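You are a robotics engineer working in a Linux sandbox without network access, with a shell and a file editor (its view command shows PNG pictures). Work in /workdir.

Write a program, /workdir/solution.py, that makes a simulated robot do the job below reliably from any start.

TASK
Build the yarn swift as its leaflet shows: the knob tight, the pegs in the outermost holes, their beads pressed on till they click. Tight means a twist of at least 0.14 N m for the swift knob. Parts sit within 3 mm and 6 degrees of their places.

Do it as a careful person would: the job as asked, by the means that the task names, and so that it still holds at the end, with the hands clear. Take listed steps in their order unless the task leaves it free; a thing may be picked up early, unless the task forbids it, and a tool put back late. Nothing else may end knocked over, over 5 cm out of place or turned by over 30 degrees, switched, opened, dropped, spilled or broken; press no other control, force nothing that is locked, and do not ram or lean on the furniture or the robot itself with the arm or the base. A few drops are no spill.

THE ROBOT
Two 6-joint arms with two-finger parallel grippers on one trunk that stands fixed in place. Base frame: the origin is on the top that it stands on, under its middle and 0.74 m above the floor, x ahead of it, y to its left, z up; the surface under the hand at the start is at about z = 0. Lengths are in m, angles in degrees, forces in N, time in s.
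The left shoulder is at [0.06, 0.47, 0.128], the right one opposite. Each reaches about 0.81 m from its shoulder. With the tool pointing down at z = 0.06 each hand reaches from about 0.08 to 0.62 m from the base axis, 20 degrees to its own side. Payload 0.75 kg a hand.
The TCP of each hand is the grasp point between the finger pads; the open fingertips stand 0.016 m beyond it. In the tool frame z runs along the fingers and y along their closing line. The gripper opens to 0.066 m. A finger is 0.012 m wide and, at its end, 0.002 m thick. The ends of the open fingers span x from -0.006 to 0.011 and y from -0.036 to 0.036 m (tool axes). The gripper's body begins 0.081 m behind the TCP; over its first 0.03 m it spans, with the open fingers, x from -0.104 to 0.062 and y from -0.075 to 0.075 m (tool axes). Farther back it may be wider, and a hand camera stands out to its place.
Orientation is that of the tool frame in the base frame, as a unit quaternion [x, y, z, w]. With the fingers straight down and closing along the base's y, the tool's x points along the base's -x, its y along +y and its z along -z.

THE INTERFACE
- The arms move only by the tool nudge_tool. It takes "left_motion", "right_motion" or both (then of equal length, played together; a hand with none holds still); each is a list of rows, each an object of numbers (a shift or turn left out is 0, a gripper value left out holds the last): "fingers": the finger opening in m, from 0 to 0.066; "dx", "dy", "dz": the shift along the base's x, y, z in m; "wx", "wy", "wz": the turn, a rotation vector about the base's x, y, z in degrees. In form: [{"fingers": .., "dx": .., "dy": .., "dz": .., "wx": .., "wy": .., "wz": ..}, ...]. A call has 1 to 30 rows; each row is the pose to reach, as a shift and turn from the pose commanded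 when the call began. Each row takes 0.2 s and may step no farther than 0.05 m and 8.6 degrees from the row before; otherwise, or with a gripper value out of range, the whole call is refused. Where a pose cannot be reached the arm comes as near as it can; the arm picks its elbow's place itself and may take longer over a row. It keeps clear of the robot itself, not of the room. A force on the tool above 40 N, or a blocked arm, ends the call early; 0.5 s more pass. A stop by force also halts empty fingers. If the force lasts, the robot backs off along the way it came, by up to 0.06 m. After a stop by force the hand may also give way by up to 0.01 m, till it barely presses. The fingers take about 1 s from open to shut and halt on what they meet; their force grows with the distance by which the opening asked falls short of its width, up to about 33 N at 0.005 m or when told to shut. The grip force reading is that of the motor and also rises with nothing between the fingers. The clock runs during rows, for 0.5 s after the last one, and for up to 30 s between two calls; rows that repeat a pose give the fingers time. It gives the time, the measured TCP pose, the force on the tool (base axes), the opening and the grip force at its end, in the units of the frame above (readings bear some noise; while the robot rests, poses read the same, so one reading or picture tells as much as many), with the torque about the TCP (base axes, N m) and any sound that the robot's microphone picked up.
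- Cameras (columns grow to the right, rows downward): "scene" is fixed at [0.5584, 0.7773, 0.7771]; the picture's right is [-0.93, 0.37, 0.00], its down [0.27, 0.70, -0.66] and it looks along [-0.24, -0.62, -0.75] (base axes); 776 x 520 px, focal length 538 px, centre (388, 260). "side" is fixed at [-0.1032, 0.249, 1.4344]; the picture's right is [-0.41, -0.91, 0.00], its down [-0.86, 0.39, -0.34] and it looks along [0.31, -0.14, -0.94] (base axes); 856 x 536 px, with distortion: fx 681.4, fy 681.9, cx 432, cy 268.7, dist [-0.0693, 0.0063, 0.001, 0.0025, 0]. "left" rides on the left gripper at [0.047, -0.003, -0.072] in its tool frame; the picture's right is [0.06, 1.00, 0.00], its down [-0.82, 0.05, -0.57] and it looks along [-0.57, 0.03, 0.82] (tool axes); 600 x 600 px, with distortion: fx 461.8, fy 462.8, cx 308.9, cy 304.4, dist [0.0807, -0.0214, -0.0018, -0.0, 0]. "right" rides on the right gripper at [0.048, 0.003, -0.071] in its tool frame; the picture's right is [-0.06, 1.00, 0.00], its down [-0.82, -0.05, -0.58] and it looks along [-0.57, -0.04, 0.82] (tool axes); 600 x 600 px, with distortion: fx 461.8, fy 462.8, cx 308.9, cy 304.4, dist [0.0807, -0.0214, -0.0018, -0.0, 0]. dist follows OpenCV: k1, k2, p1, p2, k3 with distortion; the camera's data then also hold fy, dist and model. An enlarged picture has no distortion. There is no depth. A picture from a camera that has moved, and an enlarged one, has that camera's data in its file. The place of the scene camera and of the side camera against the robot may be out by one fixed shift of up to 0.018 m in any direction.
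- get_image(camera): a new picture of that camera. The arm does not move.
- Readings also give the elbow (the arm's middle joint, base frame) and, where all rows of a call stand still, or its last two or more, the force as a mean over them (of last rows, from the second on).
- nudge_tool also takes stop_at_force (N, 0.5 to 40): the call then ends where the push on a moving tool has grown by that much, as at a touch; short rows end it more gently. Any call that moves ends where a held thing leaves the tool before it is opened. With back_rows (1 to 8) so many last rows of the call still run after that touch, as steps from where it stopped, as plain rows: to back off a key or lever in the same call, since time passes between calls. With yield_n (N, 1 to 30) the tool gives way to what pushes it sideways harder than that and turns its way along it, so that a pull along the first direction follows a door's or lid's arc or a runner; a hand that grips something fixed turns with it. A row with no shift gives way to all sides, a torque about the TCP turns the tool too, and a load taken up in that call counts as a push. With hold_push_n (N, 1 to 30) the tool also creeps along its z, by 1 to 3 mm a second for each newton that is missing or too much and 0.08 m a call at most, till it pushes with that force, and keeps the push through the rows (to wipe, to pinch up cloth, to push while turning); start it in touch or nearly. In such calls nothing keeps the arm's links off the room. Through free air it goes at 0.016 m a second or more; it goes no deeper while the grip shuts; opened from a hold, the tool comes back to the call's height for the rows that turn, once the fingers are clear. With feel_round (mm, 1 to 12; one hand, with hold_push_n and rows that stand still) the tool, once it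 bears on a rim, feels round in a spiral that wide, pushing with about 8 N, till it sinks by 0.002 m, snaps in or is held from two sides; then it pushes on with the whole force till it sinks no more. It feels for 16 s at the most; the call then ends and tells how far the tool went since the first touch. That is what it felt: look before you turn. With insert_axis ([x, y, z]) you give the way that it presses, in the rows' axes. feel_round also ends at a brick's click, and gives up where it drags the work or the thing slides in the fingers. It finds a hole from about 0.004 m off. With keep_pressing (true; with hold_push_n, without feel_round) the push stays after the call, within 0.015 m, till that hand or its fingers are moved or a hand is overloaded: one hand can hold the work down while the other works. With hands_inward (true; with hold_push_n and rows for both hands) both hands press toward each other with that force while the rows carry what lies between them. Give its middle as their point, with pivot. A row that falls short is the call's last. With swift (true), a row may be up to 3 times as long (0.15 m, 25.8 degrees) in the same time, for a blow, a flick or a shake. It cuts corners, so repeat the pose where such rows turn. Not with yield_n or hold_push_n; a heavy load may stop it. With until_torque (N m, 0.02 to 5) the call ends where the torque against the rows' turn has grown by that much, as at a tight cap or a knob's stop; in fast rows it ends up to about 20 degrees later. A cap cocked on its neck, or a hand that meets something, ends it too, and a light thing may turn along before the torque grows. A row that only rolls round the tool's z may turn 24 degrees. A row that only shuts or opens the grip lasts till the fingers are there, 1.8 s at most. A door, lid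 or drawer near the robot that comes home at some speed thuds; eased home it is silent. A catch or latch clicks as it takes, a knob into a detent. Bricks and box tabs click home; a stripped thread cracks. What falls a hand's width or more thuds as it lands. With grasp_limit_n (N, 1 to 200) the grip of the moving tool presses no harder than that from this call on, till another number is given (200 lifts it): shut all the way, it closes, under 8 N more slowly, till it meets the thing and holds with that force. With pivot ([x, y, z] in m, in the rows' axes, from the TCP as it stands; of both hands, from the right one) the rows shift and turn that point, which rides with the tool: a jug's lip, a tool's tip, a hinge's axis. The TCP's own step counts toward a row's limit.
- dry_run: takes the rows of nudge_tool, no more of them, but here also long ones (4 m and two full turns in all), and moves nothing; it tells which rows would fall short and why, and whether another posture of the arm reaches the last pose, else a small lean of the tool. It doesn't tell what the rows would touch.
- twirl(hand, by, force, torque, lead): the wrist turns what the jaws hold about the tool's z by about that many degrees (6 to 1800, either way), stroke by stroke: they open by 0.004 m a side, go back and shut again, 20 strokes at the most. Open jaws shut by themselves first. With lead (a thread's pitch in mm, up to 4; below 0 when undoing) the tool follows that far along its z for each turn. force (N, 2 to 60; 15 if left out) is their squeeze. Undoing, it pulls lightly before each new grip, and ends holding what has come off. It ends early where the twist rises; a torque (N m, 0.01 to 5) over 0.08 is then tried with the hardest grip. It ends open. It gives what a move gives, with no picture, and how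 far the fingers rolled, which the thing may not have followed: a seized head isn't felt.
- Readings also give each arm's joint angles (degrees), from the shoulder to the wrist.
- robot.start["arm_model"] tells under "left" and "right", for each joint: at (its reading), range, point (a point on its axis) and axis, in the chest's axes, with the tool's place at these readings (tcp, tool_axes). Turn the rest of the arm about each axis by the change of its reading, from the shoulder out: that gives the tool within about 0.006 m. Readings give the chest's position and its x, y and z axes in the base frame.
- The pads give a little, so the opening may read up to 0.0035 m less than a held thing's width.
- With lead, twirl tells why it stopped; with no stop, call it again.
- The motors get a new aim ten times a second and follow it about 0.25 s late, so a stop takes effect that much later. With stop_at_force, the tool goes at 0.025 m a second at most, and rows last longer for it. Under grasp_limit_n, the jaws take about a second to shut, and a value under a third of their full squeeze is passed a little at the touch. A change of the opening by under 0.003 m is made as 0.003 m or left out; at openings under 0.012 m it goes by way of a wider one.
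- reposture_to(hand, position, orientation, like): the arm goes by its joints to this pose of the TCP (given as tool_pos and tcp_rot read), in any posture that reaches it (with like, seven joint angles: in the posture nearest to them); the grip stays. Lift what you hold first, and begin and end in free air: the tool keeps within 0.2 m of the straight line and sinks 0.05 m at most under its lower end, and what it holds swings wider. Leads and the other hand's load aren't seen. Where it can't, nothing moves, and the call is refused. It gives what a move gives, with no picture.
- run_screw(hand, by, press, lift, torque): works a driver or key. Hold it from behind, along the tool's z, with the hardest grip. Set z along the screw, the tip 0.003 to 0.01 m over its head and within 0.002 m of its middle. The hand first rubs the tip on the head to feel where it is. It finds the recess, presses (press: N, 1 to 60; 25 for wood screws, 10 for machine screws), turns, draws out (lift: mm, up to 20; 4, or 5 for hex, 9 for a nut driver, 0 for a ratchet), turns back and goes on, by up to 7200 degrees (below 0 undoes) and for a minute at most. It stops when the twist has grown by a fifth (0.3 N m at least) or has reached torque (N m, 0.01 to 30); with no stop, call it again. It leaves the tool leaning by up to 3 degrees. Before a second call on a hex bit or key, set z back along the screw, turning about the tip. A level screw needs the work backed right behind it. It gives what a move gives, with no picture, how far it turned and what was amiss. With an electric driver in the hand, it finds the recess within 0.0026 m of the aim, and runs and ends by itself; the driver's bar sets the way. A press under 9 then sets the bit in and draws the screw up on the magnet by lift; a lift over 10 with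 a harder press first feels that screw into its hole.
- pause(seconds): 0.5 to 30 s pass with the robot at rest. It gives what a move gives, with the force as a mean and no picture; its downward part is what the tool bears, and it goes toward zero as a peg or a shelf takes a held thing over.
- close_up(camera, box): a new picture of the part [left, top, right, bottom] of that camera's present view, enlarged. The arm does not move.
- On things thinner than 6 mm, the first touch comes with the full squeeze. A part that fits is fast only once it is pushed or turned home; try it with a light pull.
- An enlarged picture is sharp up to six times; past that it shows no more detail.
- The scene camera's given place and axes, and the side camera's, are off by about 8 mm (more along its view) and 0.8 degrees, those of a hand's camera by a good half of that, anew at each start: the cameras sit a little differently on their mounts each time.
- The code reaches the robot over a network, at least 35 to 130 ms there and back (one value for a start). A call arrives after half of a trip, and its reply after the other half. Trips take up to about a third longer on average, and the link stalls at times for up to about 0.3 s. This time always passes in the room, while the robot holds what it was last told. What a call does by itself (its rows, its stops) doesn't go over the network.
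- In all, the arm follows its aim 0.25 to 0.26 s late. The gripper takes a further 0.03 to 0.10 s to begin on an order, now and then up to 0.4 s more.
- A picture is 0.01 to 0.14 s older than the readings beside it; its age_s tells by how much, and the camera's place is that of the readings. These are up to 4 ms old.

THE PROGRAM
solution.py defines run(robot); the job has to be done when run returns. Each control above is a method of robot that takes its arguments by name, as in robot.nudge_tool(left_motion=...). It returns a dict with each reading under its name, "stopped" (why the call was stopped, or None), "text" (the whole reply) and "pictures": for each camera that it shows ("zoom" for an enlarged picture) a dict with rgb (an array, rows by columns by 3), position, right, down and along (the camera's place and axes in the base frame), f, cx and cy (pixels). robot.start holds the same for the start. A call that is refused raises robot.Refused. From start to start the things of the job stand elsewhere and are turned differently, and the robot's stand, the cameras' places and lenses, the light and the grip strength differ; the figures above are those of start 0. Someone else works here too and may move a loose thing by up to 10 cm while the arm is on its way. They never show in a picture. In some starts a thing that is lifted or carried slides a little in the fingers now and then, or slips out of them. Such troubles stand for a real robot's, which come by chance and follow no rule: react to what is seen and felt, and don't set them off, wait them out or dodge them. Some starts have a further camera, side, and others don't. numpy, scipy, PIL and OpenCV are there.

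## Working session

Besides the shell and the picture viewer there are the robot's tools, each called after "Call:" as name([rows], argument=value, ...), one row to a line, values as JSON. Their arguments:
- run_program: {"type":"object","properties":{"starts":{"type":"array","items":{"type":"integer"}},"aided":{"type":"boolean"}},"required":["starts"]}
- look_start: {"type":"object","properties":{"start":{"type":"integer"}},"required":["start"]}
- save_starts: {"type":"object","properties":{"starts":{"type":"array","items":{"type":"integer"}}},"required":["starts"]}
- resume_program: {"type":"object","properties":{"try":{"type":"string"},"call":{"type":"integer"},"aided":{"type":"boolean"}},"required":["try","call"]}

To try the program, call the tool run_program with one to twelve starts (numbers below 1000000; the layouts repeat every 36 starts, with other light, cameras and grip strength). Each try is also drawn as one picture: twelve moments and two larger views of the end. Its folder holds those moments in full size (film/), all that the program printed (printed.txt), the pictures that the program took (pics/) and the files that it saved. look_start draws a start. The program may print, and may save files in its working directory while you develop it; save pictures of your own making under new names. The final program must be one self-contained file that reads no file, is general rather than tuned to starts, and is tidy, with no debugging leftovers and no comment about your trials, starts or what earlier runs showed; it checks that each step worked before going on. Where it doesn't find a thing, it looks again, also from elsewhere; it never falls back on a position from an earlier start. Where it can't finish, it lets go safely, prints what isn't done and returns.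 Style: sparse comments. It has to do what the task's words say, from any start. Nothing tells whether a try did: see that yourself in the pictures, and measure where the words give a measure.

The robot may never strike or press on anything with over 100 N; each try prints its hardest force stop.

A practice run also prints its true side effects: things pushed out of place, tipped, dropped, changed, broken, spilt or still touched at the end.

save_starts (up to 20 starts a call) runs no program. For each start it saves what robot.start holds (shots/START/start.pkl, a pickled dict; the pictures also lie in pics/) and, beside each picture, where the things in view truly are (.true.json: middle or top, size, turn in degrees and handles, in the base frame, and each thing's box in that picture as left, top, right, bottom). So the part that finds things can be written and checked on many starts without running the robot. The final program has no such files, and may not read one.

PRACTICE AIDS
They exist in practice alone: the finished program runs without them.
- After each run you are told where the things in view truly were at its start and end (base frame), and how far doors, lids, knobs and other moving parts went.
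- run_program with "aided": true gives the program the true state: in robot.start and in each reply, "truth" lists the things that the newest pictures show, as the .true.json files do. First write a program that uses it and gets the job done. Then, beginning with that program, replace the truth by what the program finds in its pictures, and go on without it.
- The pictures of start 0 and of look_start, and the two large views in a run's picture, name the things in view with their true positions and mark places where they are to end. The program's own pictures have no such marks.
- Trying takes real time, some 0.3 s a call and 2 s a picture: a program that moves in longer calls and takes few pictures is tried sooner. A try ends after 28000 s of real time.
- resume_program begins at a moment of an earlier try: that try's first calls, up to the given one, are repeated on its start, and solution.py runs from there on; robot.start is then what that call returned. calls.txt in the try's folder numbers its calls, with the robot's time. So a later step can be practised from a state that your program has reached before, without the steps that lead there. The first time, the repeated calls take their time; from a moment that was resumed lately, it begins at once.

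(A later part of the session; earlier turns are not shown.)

View /workdir/view/side_0.png

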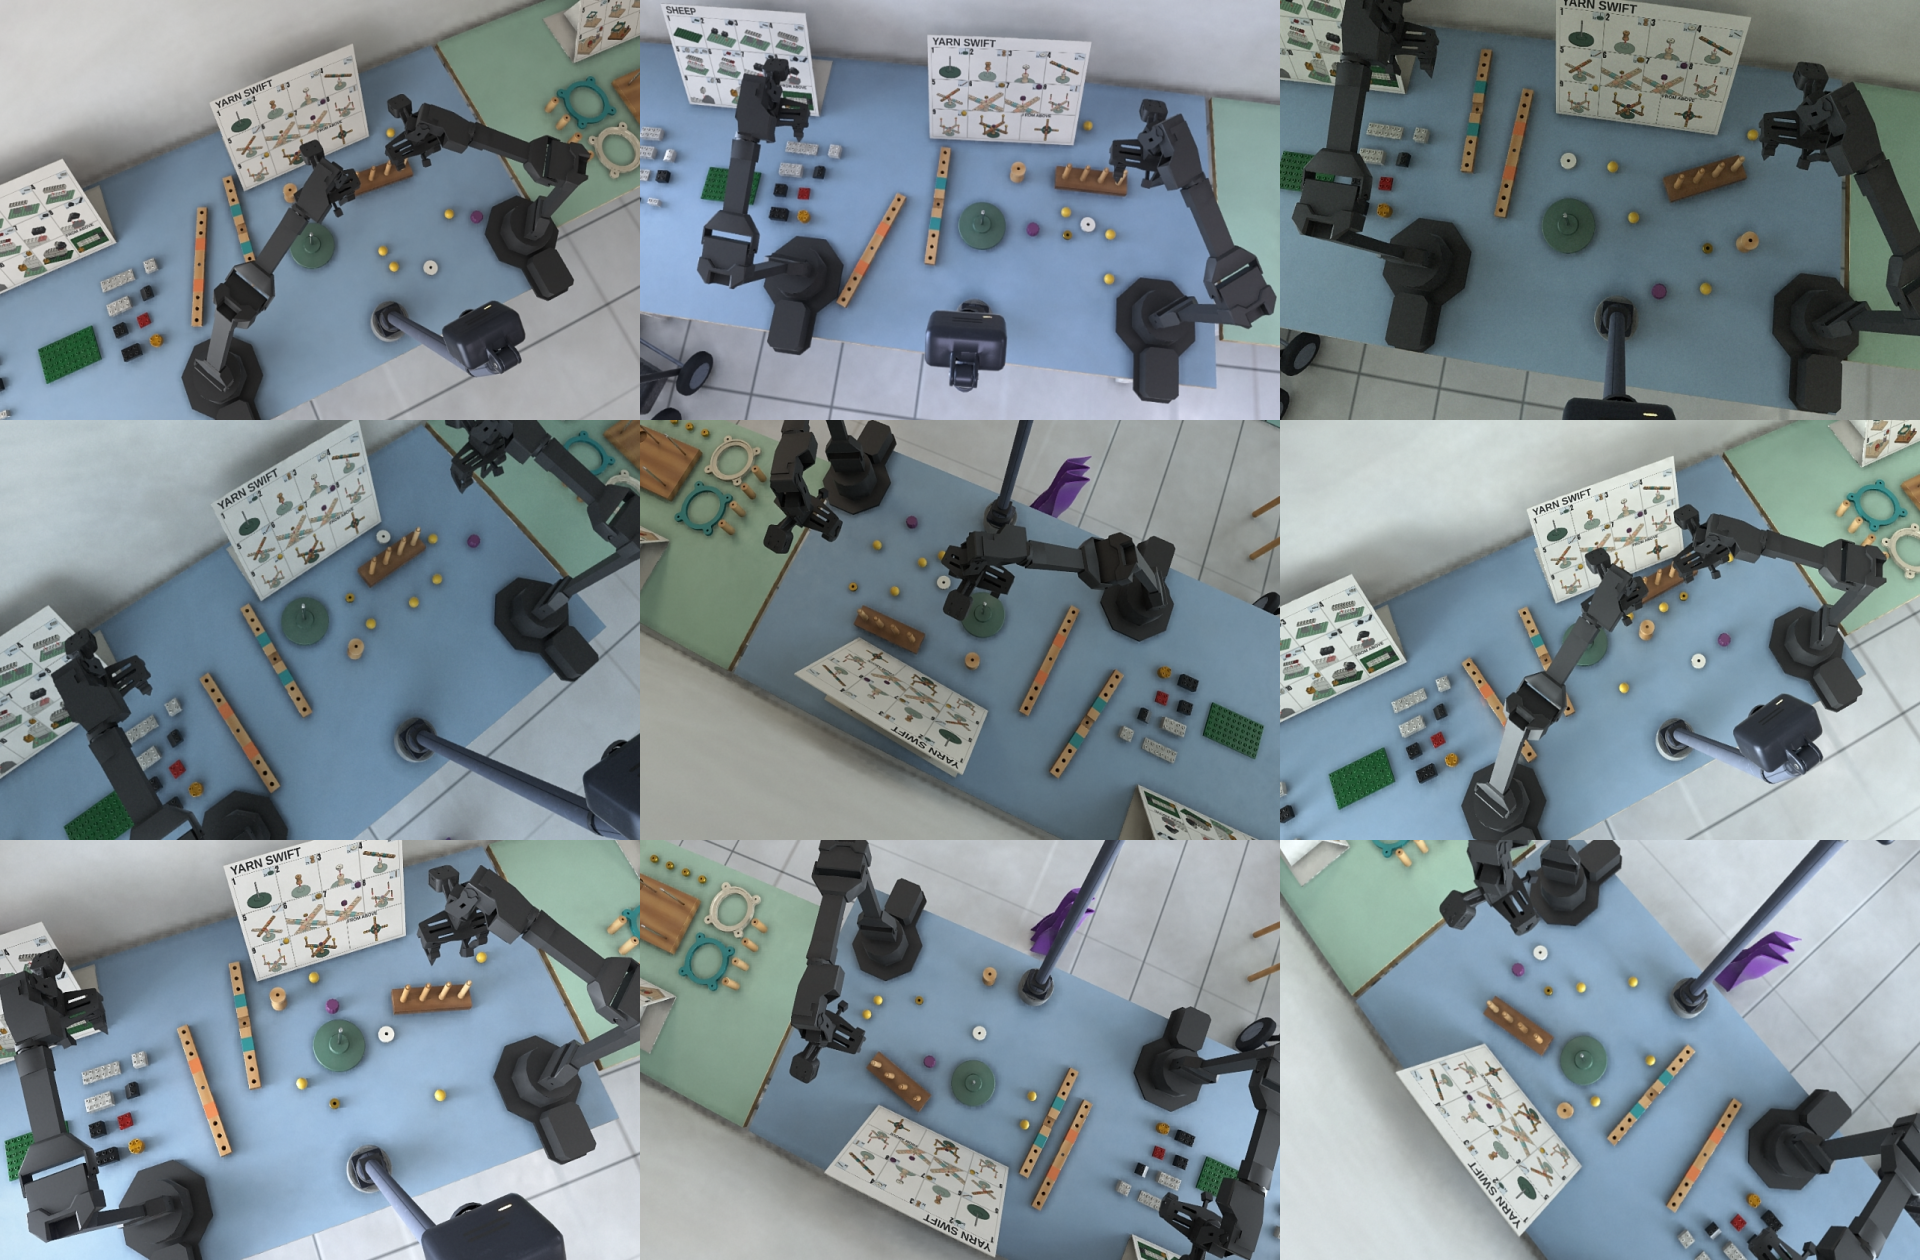

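View /workdir/view/scene_0.png

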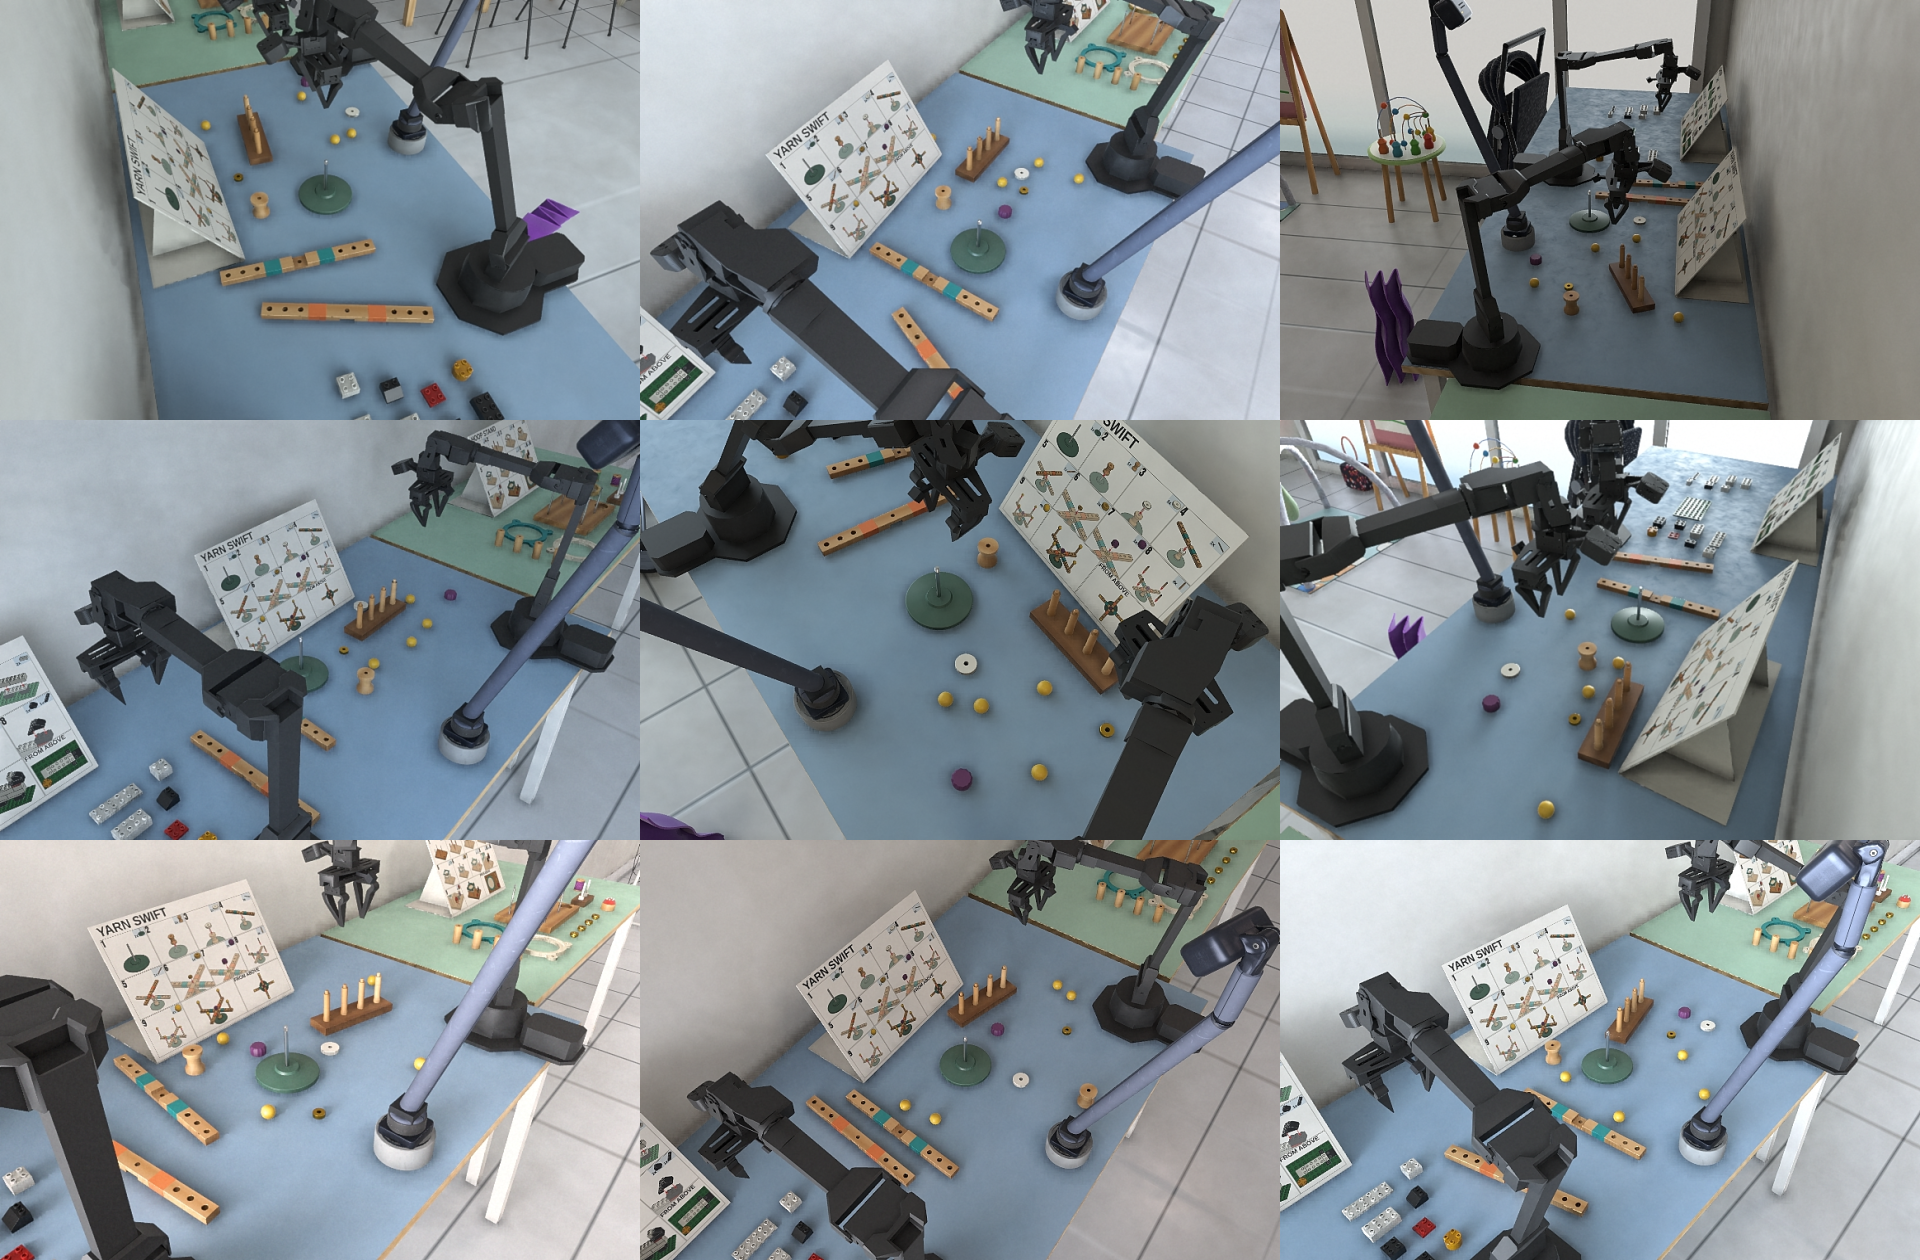

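```bash
cd /workdir; cat > solution.py <<'E'
import numpy as np, cv2
def save(name, r):
    for k,p in r['pictures'].items():
        cv2.imwrite(f'{name}_{k}.png', p['rgb'][:,:,::-1])
def run(robot):
    r=robot.close_up(camera='side', box=[370,30,620,200]); save('leaf',r)
    print(r['text']); print({k:(v if k!='rgb' else v.shape) for k,v in r['pictures']['zoom'].items()})
    for i,b in enumerate([[380,50,500,130],[490,55,610,135],[380,100,500,190],[485,105,605,195]]):
        r=robot.close_up(camera='side', box=b); save(f'leaf{i}',r)
    r=robot.dry_run(right_motion=[{'dx':0.1,'dy':0.3,'dz':-0.1}])
    print(r)
    r=robot.nudge_tool(right_motion=[{'dx':0.005*i,'dy':0.025*i,'dz':-0.002*i} for i in range(1,11)])
    print({k:v for k,v in r.items() if k!='pictures'}, list(r['pictures']))
    r=robot.get_image(camera='right'); save('r',r)
    print(r['text'])
    r=robot.close_up(camera='right', box=[0,300,600,600]); save('rz',r)
    print({k:(v if k!='rgb' else v.shape) for k,v in r['pictures']['zoom'].items()})
    print([m for m in dir(robot) if not m.startswith('_')])
E
```

```text
(no output)
```

Call:
run_program(starts=[1], aided=true)

```text
start 1: the program ran to its end; ended at 3 s after 9 calls; force stops 0; side effects: none; picture: runs/003_start1/film.png
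truly, at the start (base frame, m): swift foot middle [0.252, 0.006, 0.059], turned 89.0 degrees; turned column middle [0.406, -0.078, 0.025], turned -20.0 degrees; bearing ring middle [0.288, -0.284, 0.005], turned 8.0 degrees; brass collar middle [0.253, -0.229, 0.005], turned 179.0 degrees; teal swift arm middle [0.296, 0.134, 0.008], turned 180.0 degrees; orange swift arm middle [0.153, 0.296, 0.008], turned -20.0 degrees; swift peg middle [0.412, -0.211, 0.054], turned -90.0 degrees; swift peg middle [0.412, -0.261, 0.054], turned -90.0 degrees; swift peg middle [0.412, -0.311, 0.054], turned -90.0 degrees; swift peg middle [0.412, -0.361, 0.054], turned -90.0 degrees; swift knob middle [0.257, -0.133, 0.01], turned -53.0 degrees; peg bead middle [0.267, -0.345, 0.012], turned -6.0 degrees; peg bead middle [0.58, -0.272, 0.012], turned -42.0 degrees; peg bead middle [0.148, -0.345, 0.012], turned 131.0 degrees; peg bead middle [0.314, -0.221, 0.012], turned -97.0 degrees; black two-by-two sloped brick middle [0.348, 0.491, 0.012], turned 89.0 degrees
truly, at the end (base frame, m): swift foot middle [0.252, 0.006, 0.059], turned 89.0 degrees; turned column middle [0.406, -0.078, 0.025], turned -20.0 degrees; bearing ring middle [0.288, -0.284, 0.005], turned 8.0 degrees; brass collar middle [0.253, -0.229, 0.005], turned 179.0 degrees; teal swift arm middle [0.296, 0.134, 0.008], turned 180.0 degrees; orange swift arm middle [0.153, 0.296, 0.008], turned -20.0 degrees; swift peg middle [0.412, -0.211, 0.054], turned -90.0 degrees; swift peg middle [0.412, -0.261, 0.054], turned -90.0 degrees; swift peg middle [0.412, -0.311, 0.054], turned -90.0 degrees; swift peg middle [0.412, -0.361, 0.054], turned -90.0 degrees; swift knob middle [0.257, -0.133, 0.01], turned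 -53.0 degrees; peg bead middle [0.267, -0.345, 0.012], turned -6.0 degrees; peg bead middle [0.58, -0.272, 0.012], turned -42.0 degrees; peg bead middle [0.148, -0.345, 0.012], turned 131.0 degrees; peg bead middle [0.314, -0.221, 0.012], turned -97.0 degrees; black two-by-two sloped brick middle [0.348, 0.491, 0.012], turned 89.0 degrees
.13, 0.118], 'yaw': 89.0, 'tilt': 0, 'foot_top_z': [0.0, 0.118]}, {'name': 'turned column', 'centre': [0.406, -0.078, 0.025], 'size': [0.04, 0.038, 0.05], 'yaw': -20.0, 'tilt': 0, 'foot_top_z': [0.0, 0.05]}, {'name': 'bearing ring', 'centre': [0.288, -0.284, 0.005], 'size': [0.04, 0.04, 0.009], 'yaw': 8.0, 'tilt': 0, 'foot_top_z': [0.0, 0.009]}, {'name': 'brass collar', 'centre': [0.253, -0.229, 0.005], 'size': [0.024, 0.024, 0.009], 'yaw': 179.0, 'tilt': 0, 'foot_top_z': [0.0, 0.009]}, {'name': 'teal swift arm', 'centre': [0.296, 0.134, 0.008], 'size': [0.33, 0.028, 0.016], 'yaw': 180.0, 'tilt': 0, 'foot_top_z': [0.0, 0.016]}, {'name': 'orange swift arm', 'centre': [0.153, 0.296, 0.008], 'size': [0.33, 0.028, 0.016], 'yaw': -20.0, 'tilt': 0, 'foot_top_z': [0.0, 0.016]}, {'name': 'swift peg', 'centre': [0.412, -0.211, 0.054], 'size': [0.016, 0.016, 0.089], 'yaw': -90.0, 'tilt': 0, 'foot_top_z': [0.009, 0.098]}, {'name': 'swift peg', 'centre': [0.412, -0.261, 0.054], 'size': [0.016, 0.016, 0.089], 'yaw': -90.0, 'tilt': 0, 'foot_top_z': [0.009, 0.098]}, {'name': 'swift peg', 'centre': [0.412, -0.311, 0.054], 'size': [0.016, 0.016, 0.089], 'yaw': -90.0, 'tilt': 0, 'foot_top_z': [0.009, 0.098]}, {'name': 'swift peg', 'centre': [0.412, -0.361, 0.054], 'size': [0.016, 0.016, 0.089], 'yaw': -90.0, 'tilt': 0, 'foot_top_z': [0.009, 0.098]}, {'name': 'swift knob', 'centre': [0.257, -0.133, 0.01], 'size': [0.034, 0.032, 0.02], 'yaw': -53.0, 'tilt':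 0, 'foot_top_z': [0.0, 0.02]}, {'name': 'peg bead', 'centre': [0.267, -0.345, 0.012], 'size': [0.026, 0.025, 0.024], 'yaw': -6.0, 'tilt': 0, 'foot_top_z': [0.0, 0.024]}, {'name': 'peg bead', 'centre': [0.58, -0.272, 0.012], 'size': [0.026, 0.025, 0.024], 'yaw': -42.0, 'tilt': 0, 'foot_top_z': [0.0, 0.024]}, {'name': 'peg bead', 'centre': [0.148, -0.345, 0.012], 'size': [0.026, 0.025, 0.024], 'yaw': 131.0, 'tilt': 0, 'foot_top_z': [0.0, 0.024]}, {'name': 'peg bead', 'centre': [0.314, -0.221, 0.012], 'size': [0.026, 0.025, 0.024], 'yaw': -97.0, 'tilt': 0, 'foot_top_z': [0.0, 0.024]}, {'name': 'black two-by-two sloped brick', 'centre': [0.348, 0.491, 0.012], 'size': [0.032, 0.032, 0.023], 'yaw': 89.0, 'tilt': 0, 'foot_top_z': [0.0, 0.023]}]} []
taken
{'position': array([ 0.2782, -0.0976,  0.3924]), 'right': array([ 0.0577,  0.9981, -0.018 ]), 'down': array([ 0.8222, -0.0373,  0.5679]), 'along': array([ 0.5662, -0.0476, -0.8229]), 'f': 475.1, 'cx': 308.4, 'cy': 290.8, 'age_s': 0.035, 'rgb': (600, 600, 3)}
['Refused', 'start']
```

```bash
cd /workdir; ls runs/003_start1 runs/003_start1/*/; cut -c1-900 runs/003_start1/printed.txt | head -60; cat runs/003_start1/calls.txt | cut -c1-200
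```

```text
runs/003_start1:
calls.txt
film
film.png
leaf0_zoom.png
leaf1_zoom.png
leaf2_zoom.png
leaf3_zoom.png
leaf_zoom.png
pics
printed.txt
r_right.png
rz_zoom.png
solution.py

runs/003_start1/film/:
00_0s.png
01_0s.png
02_0s.png
03_0s.png
04_0s.png
05_0s.png
06_3s.png
07_3s.png
08_3s.png
09_3s.png
10_3s.png
11_3s.png

runs/003_start1/pics/:
000_left.json
000_left.png
000_right.json
000_right.png
000_scene.json
000_scene.png
000_side.json
000_side.png
001_zoom.json
001_zoom.png
002_zoom.json
002_zoom.png
003_zoom.json
003_zoom.png
004_zoom.json
004_zoom.png
005_zoom.json
005_zoom.png
008_right.json
008_right.png
009_zoom.json
009_zoom.png
3.10 times; it has an f, cx and cy of its own
{'position': array([-0.1884, -0.0097,  1.3631]), 'right': array([ 0.1196, -0.9928,  0.    ]), 'down': array([-0.9343, -0.1126, -0.3383]), 'along': array([ 0.3359,  0.0405, -0.941 ]), 'f': 2112.5, 'cx': 230.7, 'cy': 749.7, 'age_s': 0.044, 'rgb': (537, 856, 3)}
{'stopped': None, 'text': 'right hand would fall short: row 1 (row 1: joint 5 at its end (1 is at the shoulder); short by 0.054 m and 0.0 degrees; no clear posture reaches the last pose from here; it does with the tool turned by [30.0, 0.0, 0.0] degrees about the base axes)', 'right hand would fall short': 'row 1 (row 1: joint 5 at its end (1 is at the shoulder); short by 0.054 m and 0.0 degrees; no clear posture reaches the last pose from here; it does with the tool turned by [30.0, 0.0, 0.0] degrees about the base axes)', 'truth': [{'name': 'swift foot', 'centre': [0.252, 0.006, 0.059], 'size': [0.13, 0.13, 0.118], 'yaw': 89.0, 'tilt': 0, 'foot_top_z': [0.0, 0.118]}, {'name': 'turned column', 'centre': [0.406, -0.078, 0.025], 'size': [0.04, 0.038, 0.05], 'yaw': -20.0, 'tilt': 0, 'foot_top_z': [0.0, 0.05]}, {'name': 'bearing ring',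 'centre': [0.288, -0.284, 0.005], 'size': [0.04, 0.04, 
{'stopped': None, 'text': "clock: 3.0\nleft_tool_pos: [0.3, 0.469, 0.3239]\nleft_tcp_rot: [0.0, 1.0, 0.0, -0.01]\nleft_wrist_force: [-0.8, -0.4, -1.5]\nleft_wrist_torque: [0.05, -0.1, 0.07]\nleft_finger_gap: 0.066\nleft_gripper_force: 0.2\nleft_joint angles: [0.3, -19.0, 0.0, 91.1, 0.0, 109.1, 0.2]\nleft_elbow: [0.018, 0.4698, 0.4309]\nright_tool_pos: [0.3252, -0.1022, 0.3203]\nright_tcp_rot: [-0.002, 1.0, -0.009, -0.005]\nright_wrist_force: [-6.2, -10.4, -8.4]\nright_wrist_torque: [0.11, 0.02, 0.17]\nright_finger_gap: 0.066\nright_gripper_force: 0.0\nright_joint angles: [54.2, 32.2, 0.0, 23.3, -0.1, 125.7, 54.0]\nright_elbow: [0.1831, -0.299, 0.3501]\nright hand out of reach, approached as far as the arm can: row 9 (row 9: joint 5 at its end (1 is at the shoulder); short by 0.019 m and 0.0 degrees)\nright joints allow a turn about the tool's z of: [120.0, -230.0]\nchest position: [-0.0,
taken
{'position': array([ 0.2782, -0.0976,  0.3924]), 'right': array([ 0.0577,  0.9981, -0.018 ]), 'down': array([ 0.8222, -0.0373,  0.5679]), 'along': array([ 0.5662, -0.0476, -0.8229]), 'f': 475.1, 'cx': 308.4, 'cy': 290.8, 'age_s': 0.035, 'rgb': (600, 600, 3)}
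['Refused', 'start']
1 0.1 s close_up
2 0.2 s close_up
3 0.3 s close_up
4 0.4 s close_up
5 0.5 s close_up
6 0.6 s dry_run
7 3.0 s nudge_tool
8 3.0 s get_image
9 3.1 s close_up
```

```bash
cd /workdir/runs/003_start1; python3 -c "
import cv2,numpy as np
a=[cv2.resize(cv2.imread(f'leaf{i}_zoom.png'),(900,640)) for i in range(4)]
cv2.imwrite('/workdir/view/leaf.png',np.vstack([np.hstack(a[:2]),np.hstack(a[2:])]))
"; sed -n 4p printed.txt | cut -c1-2500 | sed 's/\\n/\n/g' | tail -12 | cut -c1-1200
```

```text
right_tool_pos: [0.3252, -0.1022, 0.3203]
right_tcp_rot: [-0.002, 1.0, -0.009, -0.005]
right_wrist_force: [-6.2, -10.4, -8.4]
right_wrist_torque: [0.11, 0.02, 0.17]
right_finger_gap: 0.066
right_gripper_force: 0.0
right_joint angles: [54.2, 32.2, 0.0, 23.3, -0.1, 125.7, 54.0]
right_elbow: [0.1831, -0.299, 0.3501]
right hand out of reach, approached as far as the arm can: row 9 (row 9: joint 5 at its end (1 is at the shoulder); short by 0.019 m and 0.0 degrees)
right joints allow a turn about the tool's z of: [120.0, -230.0]
chest position: [-0.0, 0.0002, 0.1282]
chest axes: [[1.0, 0.0, 0.0], [0.0, 1.0, 0.0], [0.0, 0.0, 1.0]]", 'clock': 3.0, 'left_tool_pos': [0.3, 0.469, 0.3239], 'left_tcp_rot': [0.0, 1.0, 0.0, -0.01], 'left_wrist_force': [-0.8, -0.4, -1.5], 'left_wrist_torque': [0.05, -0.1, 0.07], 'left_finger_gap': 0.066, 'left_gripper_force': 0.2, 'left_joint angles': [0.3, -19.0, 0.0, 91.1, 0.0, 109.1, 0.2], 'left_elbow': [0.018, 0.4698, 0.4309], 'right_tool_pos': [0.3252, -0.1022, 0.3203], 'right_tcp_rot': [-0.002, 1.0, -0.009, -0.005], 'right_wrist_force': [-6.2, -10.4, -8.4], 'right_wrist_torque': [0.11, 0.02, 0.17], 'right_finger_gap': 0.066, 'right_gripper_force': 0.0, 'right_joint angles': [54.2, 32.2, 0.0, 23.3, -0.1, 125.7, 54.0], 'right_elbow': [0.1831, -0.299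, 0.3501], 'right hand out of reach, approached as far as the arm can': 'row 9 (row 9: joint 5 at its end (1 is at the shoulder); short by 0.019 m and 0.0 degrees)', "right joints allow a turn about the tool's z of": [120.0, -230.0], 'chest position': [-0.0, 0.0002, 0.1282], 'chest axes': [[1.0, 0.0, 0.0], [0.0, 1.0, 0.0], [0.0, 0.0, 1.0]], 'truth': [{'name': 'swift foot', 'centre': [0.252, 0.006, 0.059], 'size': [0.13, 0.13, 0.118], 'yaw': 89.0, 'tilt': 0, 'foot_top_z': [
```

View /workdir/view/leaf.png

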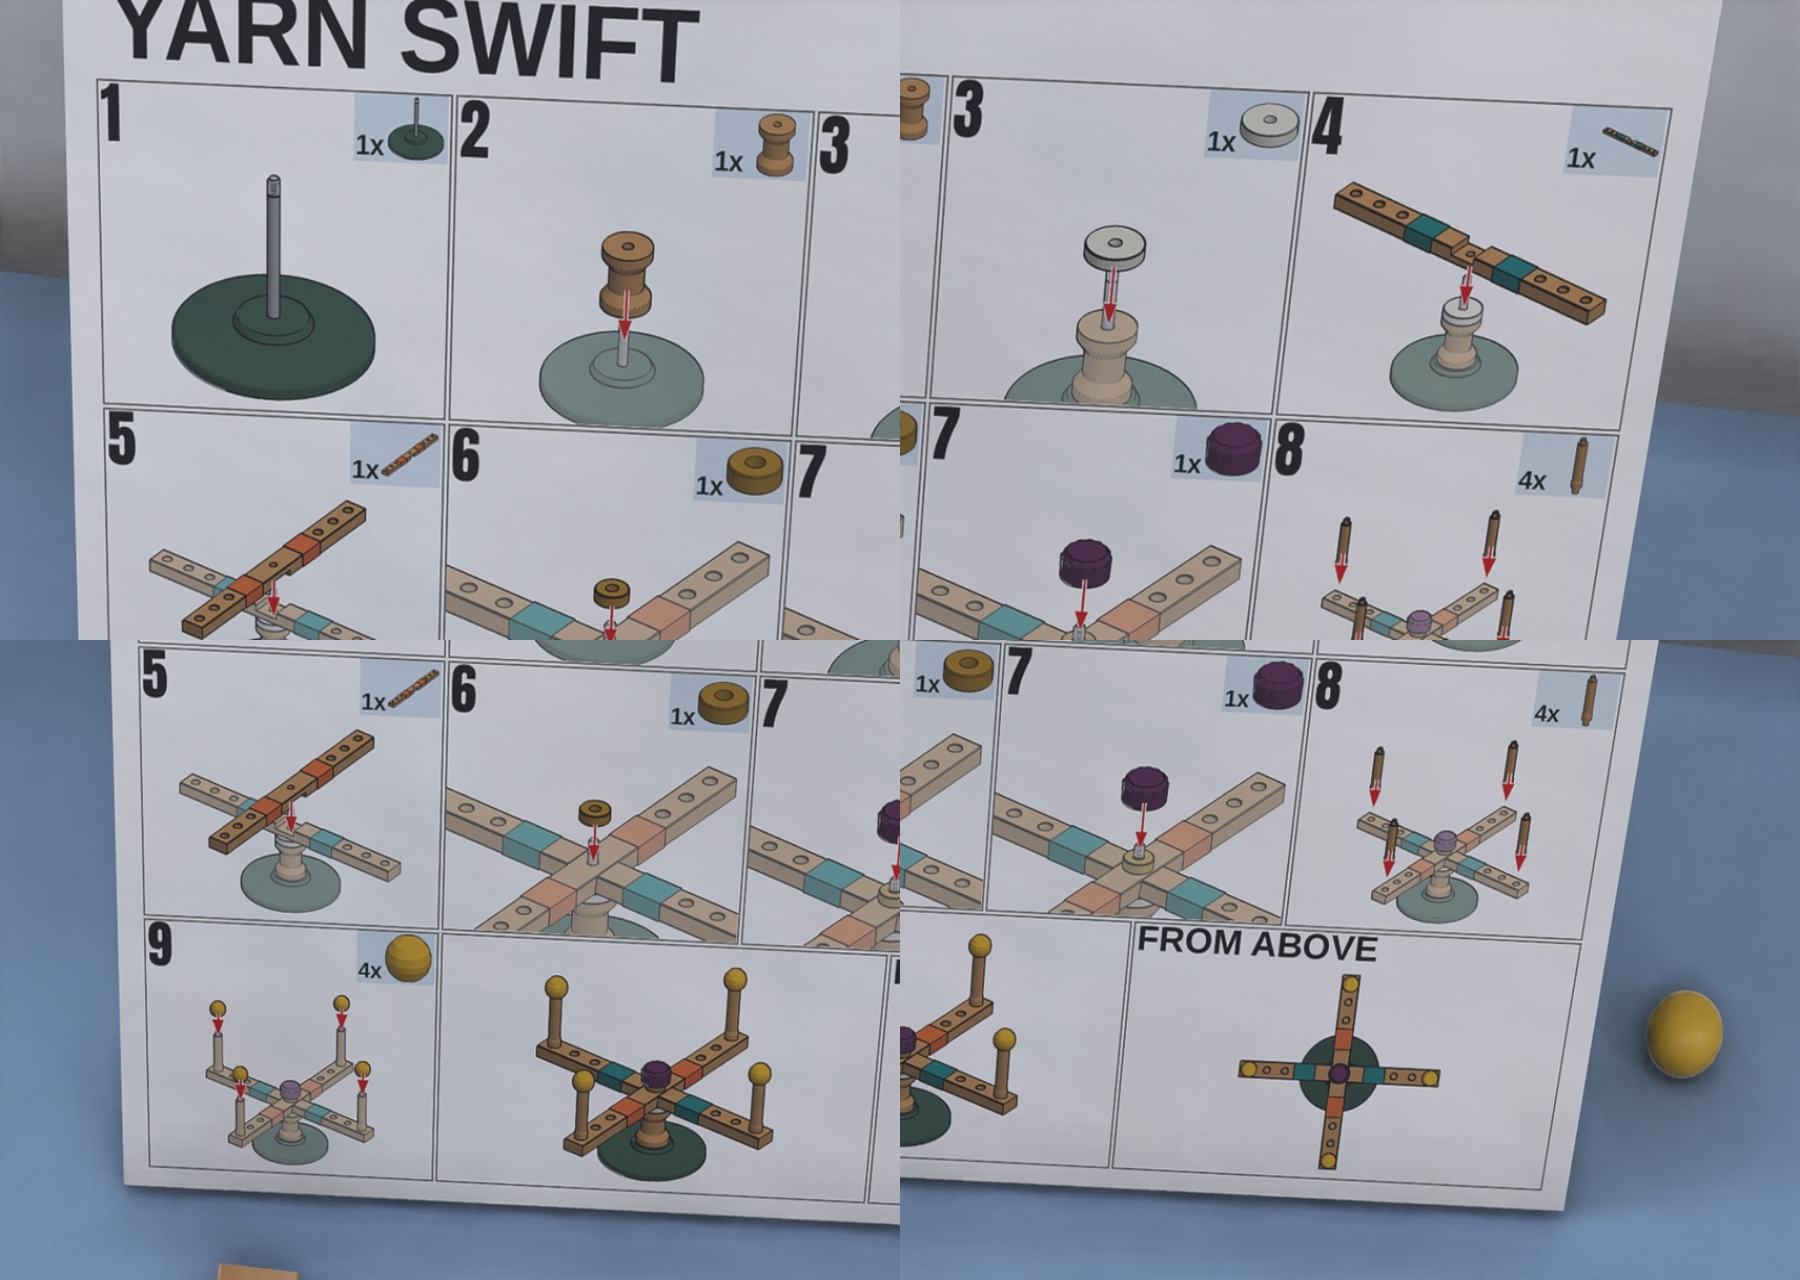

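View /workdir/runs/003_start1/film.png

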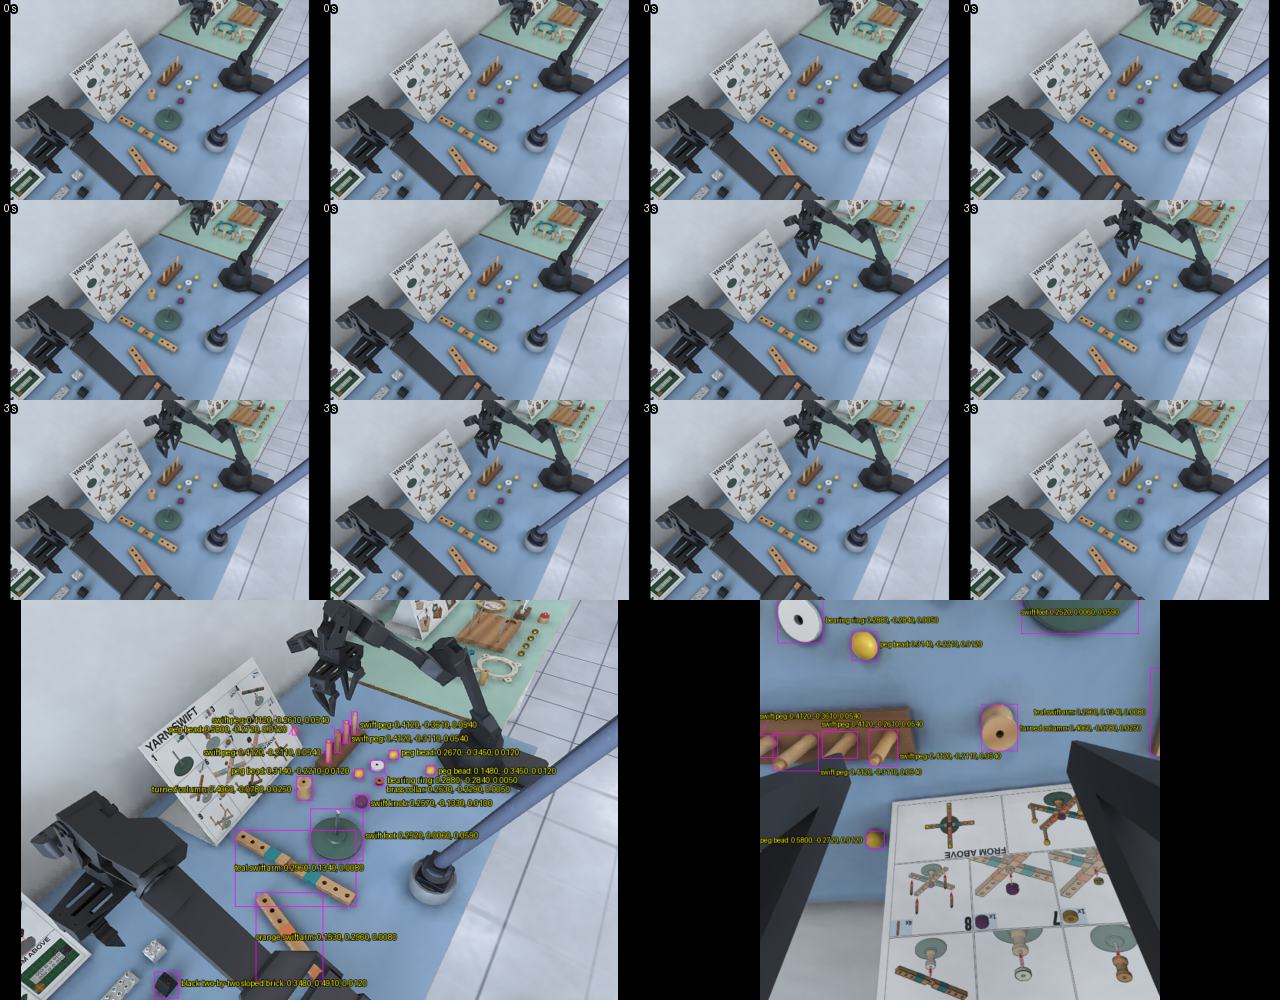

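```bash
cd /workdir; cat > dev/layouts.py <<'E'
import json,pickle,numpy as np
L=np.array([0.06,0.47]);R=np.array([0.06,-0.47])
def truth(s):
    things={}
    for c in ['scene','side','left','right']:
        try: t=json.load(open(f'/workdir/shots/{s}/pics/000_{c}.true.json'))['things']
        except Exception as e: continue
        for x in t: things.setdefault((x['name'],tuple(x['centre'])),x)
    return list(things.values())
if __name__=='__main__':
  for s in range(40):
    T=truth(s)
    g=lambda n:[np.array(x['centre'][:2]) for x in T if x['name']==n]
    y=lambda n:[x['yaw'] for x in T if x['name']==n]
    f=g('swift foot')[0]
    d=lambda p,S:np.linalg.norm(p-S)
    small=g('peg bead')+g('swift knob')+g('brass collar')+g('bearing ring')+g('turned column')
    print(s,'foot',f,'dL %.2f dR %.2f'%(d(f,L),d(f,R)),'| arms dL',*['%.2f/%d'%(d(g(n)[0],L),y(n)[0]) for n in('teal swift arm','orange swift arm')],'| pegs dR %.2f-%.2f dF %.2f'%(min(d(p,R) for p in g('swift peg')),max(d(p,R) for p in g('swift peg')),min(d(p,f) for p in g('swift peg'))),'| small dR %.2f-%.2f'%(min(d(p,R) for p in small),max(d(p,R) for p in small)),'knob dL %.2f'%d(g('swift knob')[0],L), 'x %.2f-%.2f'%(min(p[0] for p in small),max(p[0] for p in small)),'gap %.3f'%min(d(p,q) for i,p in enumerate(small) for q in small[:i]))
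E
python3 dev/layouts.py; python3 - <<'E'
import pickle,numpy as np
for s in (0,1,2,3):
    d=pickle.load(open(f'/workdir/shots/{s}/start.pkl','rb'))
    for h in('left','right'):
        m=d['arm_model'][h];P=np.array(m['point'])
        print(h,np.round([np.linalg.norm(P[3]-P[1]),np.linalg.norm(P[5]-P[3]),np.linalg.norm(P[5]-m['tcp'])],4),end=' ')
        p=d['pictures'][h];print(p['f'],p.get('fy'),p['cx'],p['cy'],p.get('dist'))
E
```

```text
0 foot [0.279 0.108] dL 0.42 dR 0.62 | arms dL 0.40/-6 0.30/157 | pegs dR 0.40-0.51 dF 0.22 | small dR 0.14-0.69 knob dL 0.84 x 0.08-0.50 gap 0.054
1 foot [0.252 0.006] dL 0.50 dR 0.51 | arms dL 0.41/180 0.20/-20 | pegs dR 0.37-0.44 dF 0.27 | small dR 0.15-0.56 knob dL 0.63 x 0.15-0.58 gap 0.062
2 foot [0.196 0.143] dL 0.35 dR 0.63 | arms dL 0.40/-177 0.34/-2 | pegs dR 0.40-0.45 dF 0.28 | small dR 0.24-0.70 knob dL 0.56 x 0.07-0.48 gap 0.092
3 foot [0.406 0.052] dL 0.54 dR 0.63 | arms dL 0.43/-3 0.24/1 | pegs dR 0.38-0.46 dF 0.23 | small dR 0.26-0.51 knob dL 0.99 x 0.26-0.48 gap 0.085
4 foot [0.28  0.065] dL 0.46 dR 0.58 | arms dL 0.37/-13 0.31/-5 | pegs dR 0.44-0.53 dF 0.21 | small dR 0.23-0.66 knob dL 0.72 x 0.11-0.41 gap 0.063
5 foot [0.345 0.1  ] dL 0.47 dR 0.64 | arms dL 0.38/0 0.24/-168 | pegs dR 0.41-0.49 dF 0.23 | small dR 0.24-0.54 knob dL 0.74 x 0.16-0.39 gap 0.068
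6 foot [ 0.295 -0.03 ] dL 0.55 dR 0.50 | arms dL 0.46/-6 0.28/-175 | pegs dR 0.27-0.38 dF 0.20 | small dR 0.25-0.67 knob dL 0.62 x 0.10-0.48 gap 0.090
7 foot [ 0.325 -0.061] dL 0.59 dR 0.49 | arms dL 0.40/-4 0.40/-5 | pegs dR 0.36-0.46 dF 0.17 | small dR 0.17-0.67 knob dL 0.72 x 0.03-0.37 gap 0.053
8 foot [ 0.327 -0.065] dL 0.60 dR 0.49 | arms dL 0.39/-173 0.23/-166 | pegs dR 0.39-0.43 dF 0.13 | small dR 0.20-0.61 knob dL 0.88 x 0.08-0.45 gap 0.079
9 foot [0.299 0.041] dL 0.49 dR 0.56 | arms dL 0.30/167 0.30/160 | pegs dR 0.42-0.51 dF 0.14 | small dR 0.19-0.70 knob dL 0.87 x 0.06-0.49 gap 0.076
10 foot [0.252 0.116] dL 0.40 dR 0.62 | arms dL 0.28/5 0.39/20 | pegs dR 0.54-0.64 dF 0.23 | small dR 0.15-0.71 knob dL 0.61 x 0.15-0.39 gap 0.095
11 foot [0.323 0.058] dL 0.49 dR 0.59 | arms dL 0.21/173 0.50/2 | pegs dR 0.43-0.53 dF 0.19 | small dR 0.27-0.70 knob dL 0.67 x 0.05-0.34 gap 0.077
12 foot [0.325 0.065] dL 0.48 dR 0.60 | arms dL 0.48/-19 0.30/-8 | pegs dR 0.42-0.48 dF 0.17 | small dR 0.21-0.73 knob dL 0.79 x 0.10-0.46 gap 0.065
13 foot [ 0.274 -0.023] dL 0.54 dR 0.50 | arms dL 0.34/26 0.30/-178 | pegs dR 0.31-0.45 dF 0.22 | small dR 0.19-0.61 knob dL 1.00 x 0.09-0.55 gap 0.078
14 foot [0.379 0.124] dL 0.47 dR 0.67 | arms dL 0.31/-7 0.46/171 | pegs dR 0.42-0.55 dF 0.16 | small dR 0.26-0.55 knob dL 0.69 x 0.19-0.46 gap 0.065
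15 foot [0.156 0.046] dL 0.43 dR 0.52 | arms dL 0.26/-1 0.31/174 | pegs dR 0.35-0.47 dF 0.20 | small dR 0.13-0.58 knob dL 0.88 x 0.07-0.38 gap 0.057
16 foot [0.194 0.03 ] dL 0.46 dR 0.52 | arms dL 0.37/0 0.27/8 | pegs dR 0.38-0.46 dF 0.30 | small dR 0.15-0.58 knob dL 0.59 x 0.19-0.47 gap 0.060
17 foot [0.262 0.111] dL 0.41 dR 0.62 | arms dL 0.28/15 0.26/0 | pegs dR 0.42-0.49 dF 0.19 | small dR 0.16-0.69 knob dL 0.69 x 0.09-0.38 gap 0.081
18 foot [0.41  0.042] dL 0.55 dR 0.62 | arms dL 0.32/13 0.37/-30 | pegs dR 0.44-0.53 dF 0.11 | small dR 0.19-0.60 knob dL 0.84 x 0.05-0.39 gap 0.083
19 foot [0.414 0.114] dL 0.50 dR 0.68 | arms dL 0.38/-87 0.35/7 | pegs dR 0.46-0.55 dF 0.19 | small dR 0.15-0.54 knob dL 0.72 x 0.03-0.38 gap 0.079
20 foot [ 0.269 -0.057] dL 0.57 dR 0.46 | arms dL 0.39/-10 0.21/175 | pegs dR 0.40-0.48 dF 0.15 | small dR 0.19-0.66 knob dL 0.90 x 0.23-0.44 gap 0.049
21 foot [0.435 0.132] dL 0.50 dR 0.71 | arms dL 0.27/0 0.24/1 | pegs dR 0.36-0.49 dF 0.22 | small dR 0.21-0.71 knob dL 0.60 x 0.04-0.41 gap 0.062
22 foot [0.234 0.029] dL 0.47 dR 0.53 | arms dL 0.36/-165 0.38/172 | pegs dR 0.48-0.58 dF 0.13 | small dR 0.22-0.64 knob dL 0.76 x 0.17-0.42 gap 0.058
23 foot [0.268 0.061] dL 0.46 dR 0.57 | arms dL 0.43/0 0.40/-173 | pegs dR 0.39-0.48 dF 0.20 | small dR 0.24-0.72 knob dL 0.87 x 0.15-0.54 gap 0.086
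24 foot [0.406 0.103] dL 0.50 dR 0.67 | arms dL 0.40/-2 0.38/-179 | pegs dR 0.45-0.53 dF 0.15 | small dR 0.20-0.78 knob dL 0.55 x 0.12-0.43 gap 0.097
25 foot [0.216 0.027] dL 0.47 dR 0.52 | arms dL 0.23/180 0.46/-3 | pegs dR 0.33-0.47 dF 0.23 | small dR 0.16-0.56 knob dL 0.91 x 0.11-0.47 gap 0.044
26 foot [0.195 0.07 ] dL 0.42 dR 0.56 | arms dL 0.28/-166 0.30/5 | pegs dR 0.33-0.45 dF 0.24 | small dR 0.20-0.61 knob dL 0.58 x 0.08-0.34 gap 0.065
27 foot [ 0.286 -0.161] dL 0.67 dR 0.38 | arms dL 0.48/-6 0.26/172 | pegs dR 0.35-0.40 dF 0.17 | small dR 0.18-0.53 knob dL 0.87 x 0.12-0.52 gap 0.093
28 foot [0.314 0.098] dL 0.45 dR 0.62 | arms dL 0.27/5 0.28/1 | pegs dR 0.42-0.51 dF 0.19 | small dR 0.32-0.71 knob dL 0.62 x 0.00-0.46 gap 0.086
29 foot [0.382 0.117] dL 0.48 dR 0.67 | arms dL 0.31/1 0.44/-7 | pegs dR 0.43-0.53 dF 0.19 | small dR 0.13-0.59 knob dL 0.75 x 0.14-0.43 gap 0.068
30 foot [0.236 0.088] dL 0.42 dR 0.59 | arms dL 0.39/-3 0.39/-10 | pegs dR 0.48-0.61 dF 0.23 | small dR 0.20-0.72 knob dL 0.70 x 0.15-0.44 gap 0.070
31 foot [0.286 0.039] dL 0.49 dR 0.56 | arms dL 0.38/163 0.38/-6 | pegs dR 0.44-0.54 dF 0.19 | small dR 0.21-0.49 knob dL 0.74 x 0.07-0.36 gap 0.056
32 foot [0.322 0.075] dL 0.47 dR 0.60 | arms dL 0.43/11 0.37/12 | pegs dR 0.41-0.50 dF 0.15 | small dR 0.23-0.63 knob dL 0.58 x 0.02-0.41 gap 0.076
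33 foot [0.425 0.075] dL 0.54 dR 0.66 | arms dL 0.36/-3 0.27/170 | pegs dR 0.40-0.49 dF 0.20 | small dR 0.37-0.59 knob dL 0.57 x 0.07-0.47 gap 0.049
34 foot [0.25  0.039] dL 0.47 dR 0.54 | arms dL 0.33/-170 0.26/-173 | pegs dR 0.42-0.47 dF 0.17 | small dR 0.15-0.63 knob dL 0.59 x 0.05-0.42 gap 0.071
35 foot [0.291 0.068] dL 0.46 dR 0.59 | arms dL 0.38/-175 0.47/89 | pegs dR 0.44-0.55 dF 0.18 | small dR 0.31-0.72 knob dL 0.65 x 0.12-0.48 gap 0.074
36 foot [0.279 0.108] dL 0.42 dR 0.62 | arms dL 0.40/-6 0.30/157 | pegs dR 0.40-0.51 dF 0.22 | small dR 0.14-0.69 knob dL 0.84 x 0.08-0.50 gap 0.054
37 foot [0.252 0.006] dL 0.50 dR 0.51 | arms dL 0.41/180 0.20/-20 | pegs dR 0.37-0.44 dF 0.27 | small dR 0.15-0.56 knob dL 0.63 x 0.15-0.58 gap 0.062
38 foot [0.196 0.143] dL 0.35 dR 0.63 | arms dL 0.40/-177 0.34/-2 | pegs dR 0.40-0.45 dF 0.28 | small dR 0.24-0.70 knob dL 0.56 x 0.07-0.48 gap 0.092
39 foot [0.406 0.052] dL 0.54 dR 0.63 | arms dL 0.43/-3 0.24/1 | pegs dR 0.38-0.46 dF 0.23 | small dR 0.26-0.51 knob dL 0.99 x 0.26-0.48 gap 0.085
left [0.3059 0.3    0.1998] 461.8 462.8 308.9 304.4 [ 0.0807 -0.0214 -0.0018 -0.      0.    ]
right [0.3058 0.3    0.1997] 461.8 462.8 308.9 304.4 [ 0.0807 -0.0214 -0.0018 -0.      0.    ]
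left [0.3059 0.3001 0.1997] 461.8 462.8 308.9 304.4 [ 0.0807 -0.0214 -0.0018 -0.      0.    ]
right [0.3059 0.3001 0.1997] 461.8 462.8 308.9 304.4 [ 0.0807 -0.0214 -0.0018 -0.      0.    ]
left [0.3059 0.3    0.1997] 461.8 462.8 308.9 304.4 [ 0.0807 -0.0214 -0.0018 -0.      0.    ]
right [0.3058 0.3    0.1997] 461.8 462.8 308.9 304.4 [ 0.0807 -0.0214 -0.0018 -0.      0.    ]
left [0.3058 0.3    0.1997] 461.8 462.8 308.9 304.4 [ 0.0807 -0.0214 -0.0018 -0.      0.    ]
right [0.3059 0.2999 0.1997] 461.8 462.8 308.9 304.4 [ 0.0807 -0.0214 -0.0018 -0.      0.    ]
```

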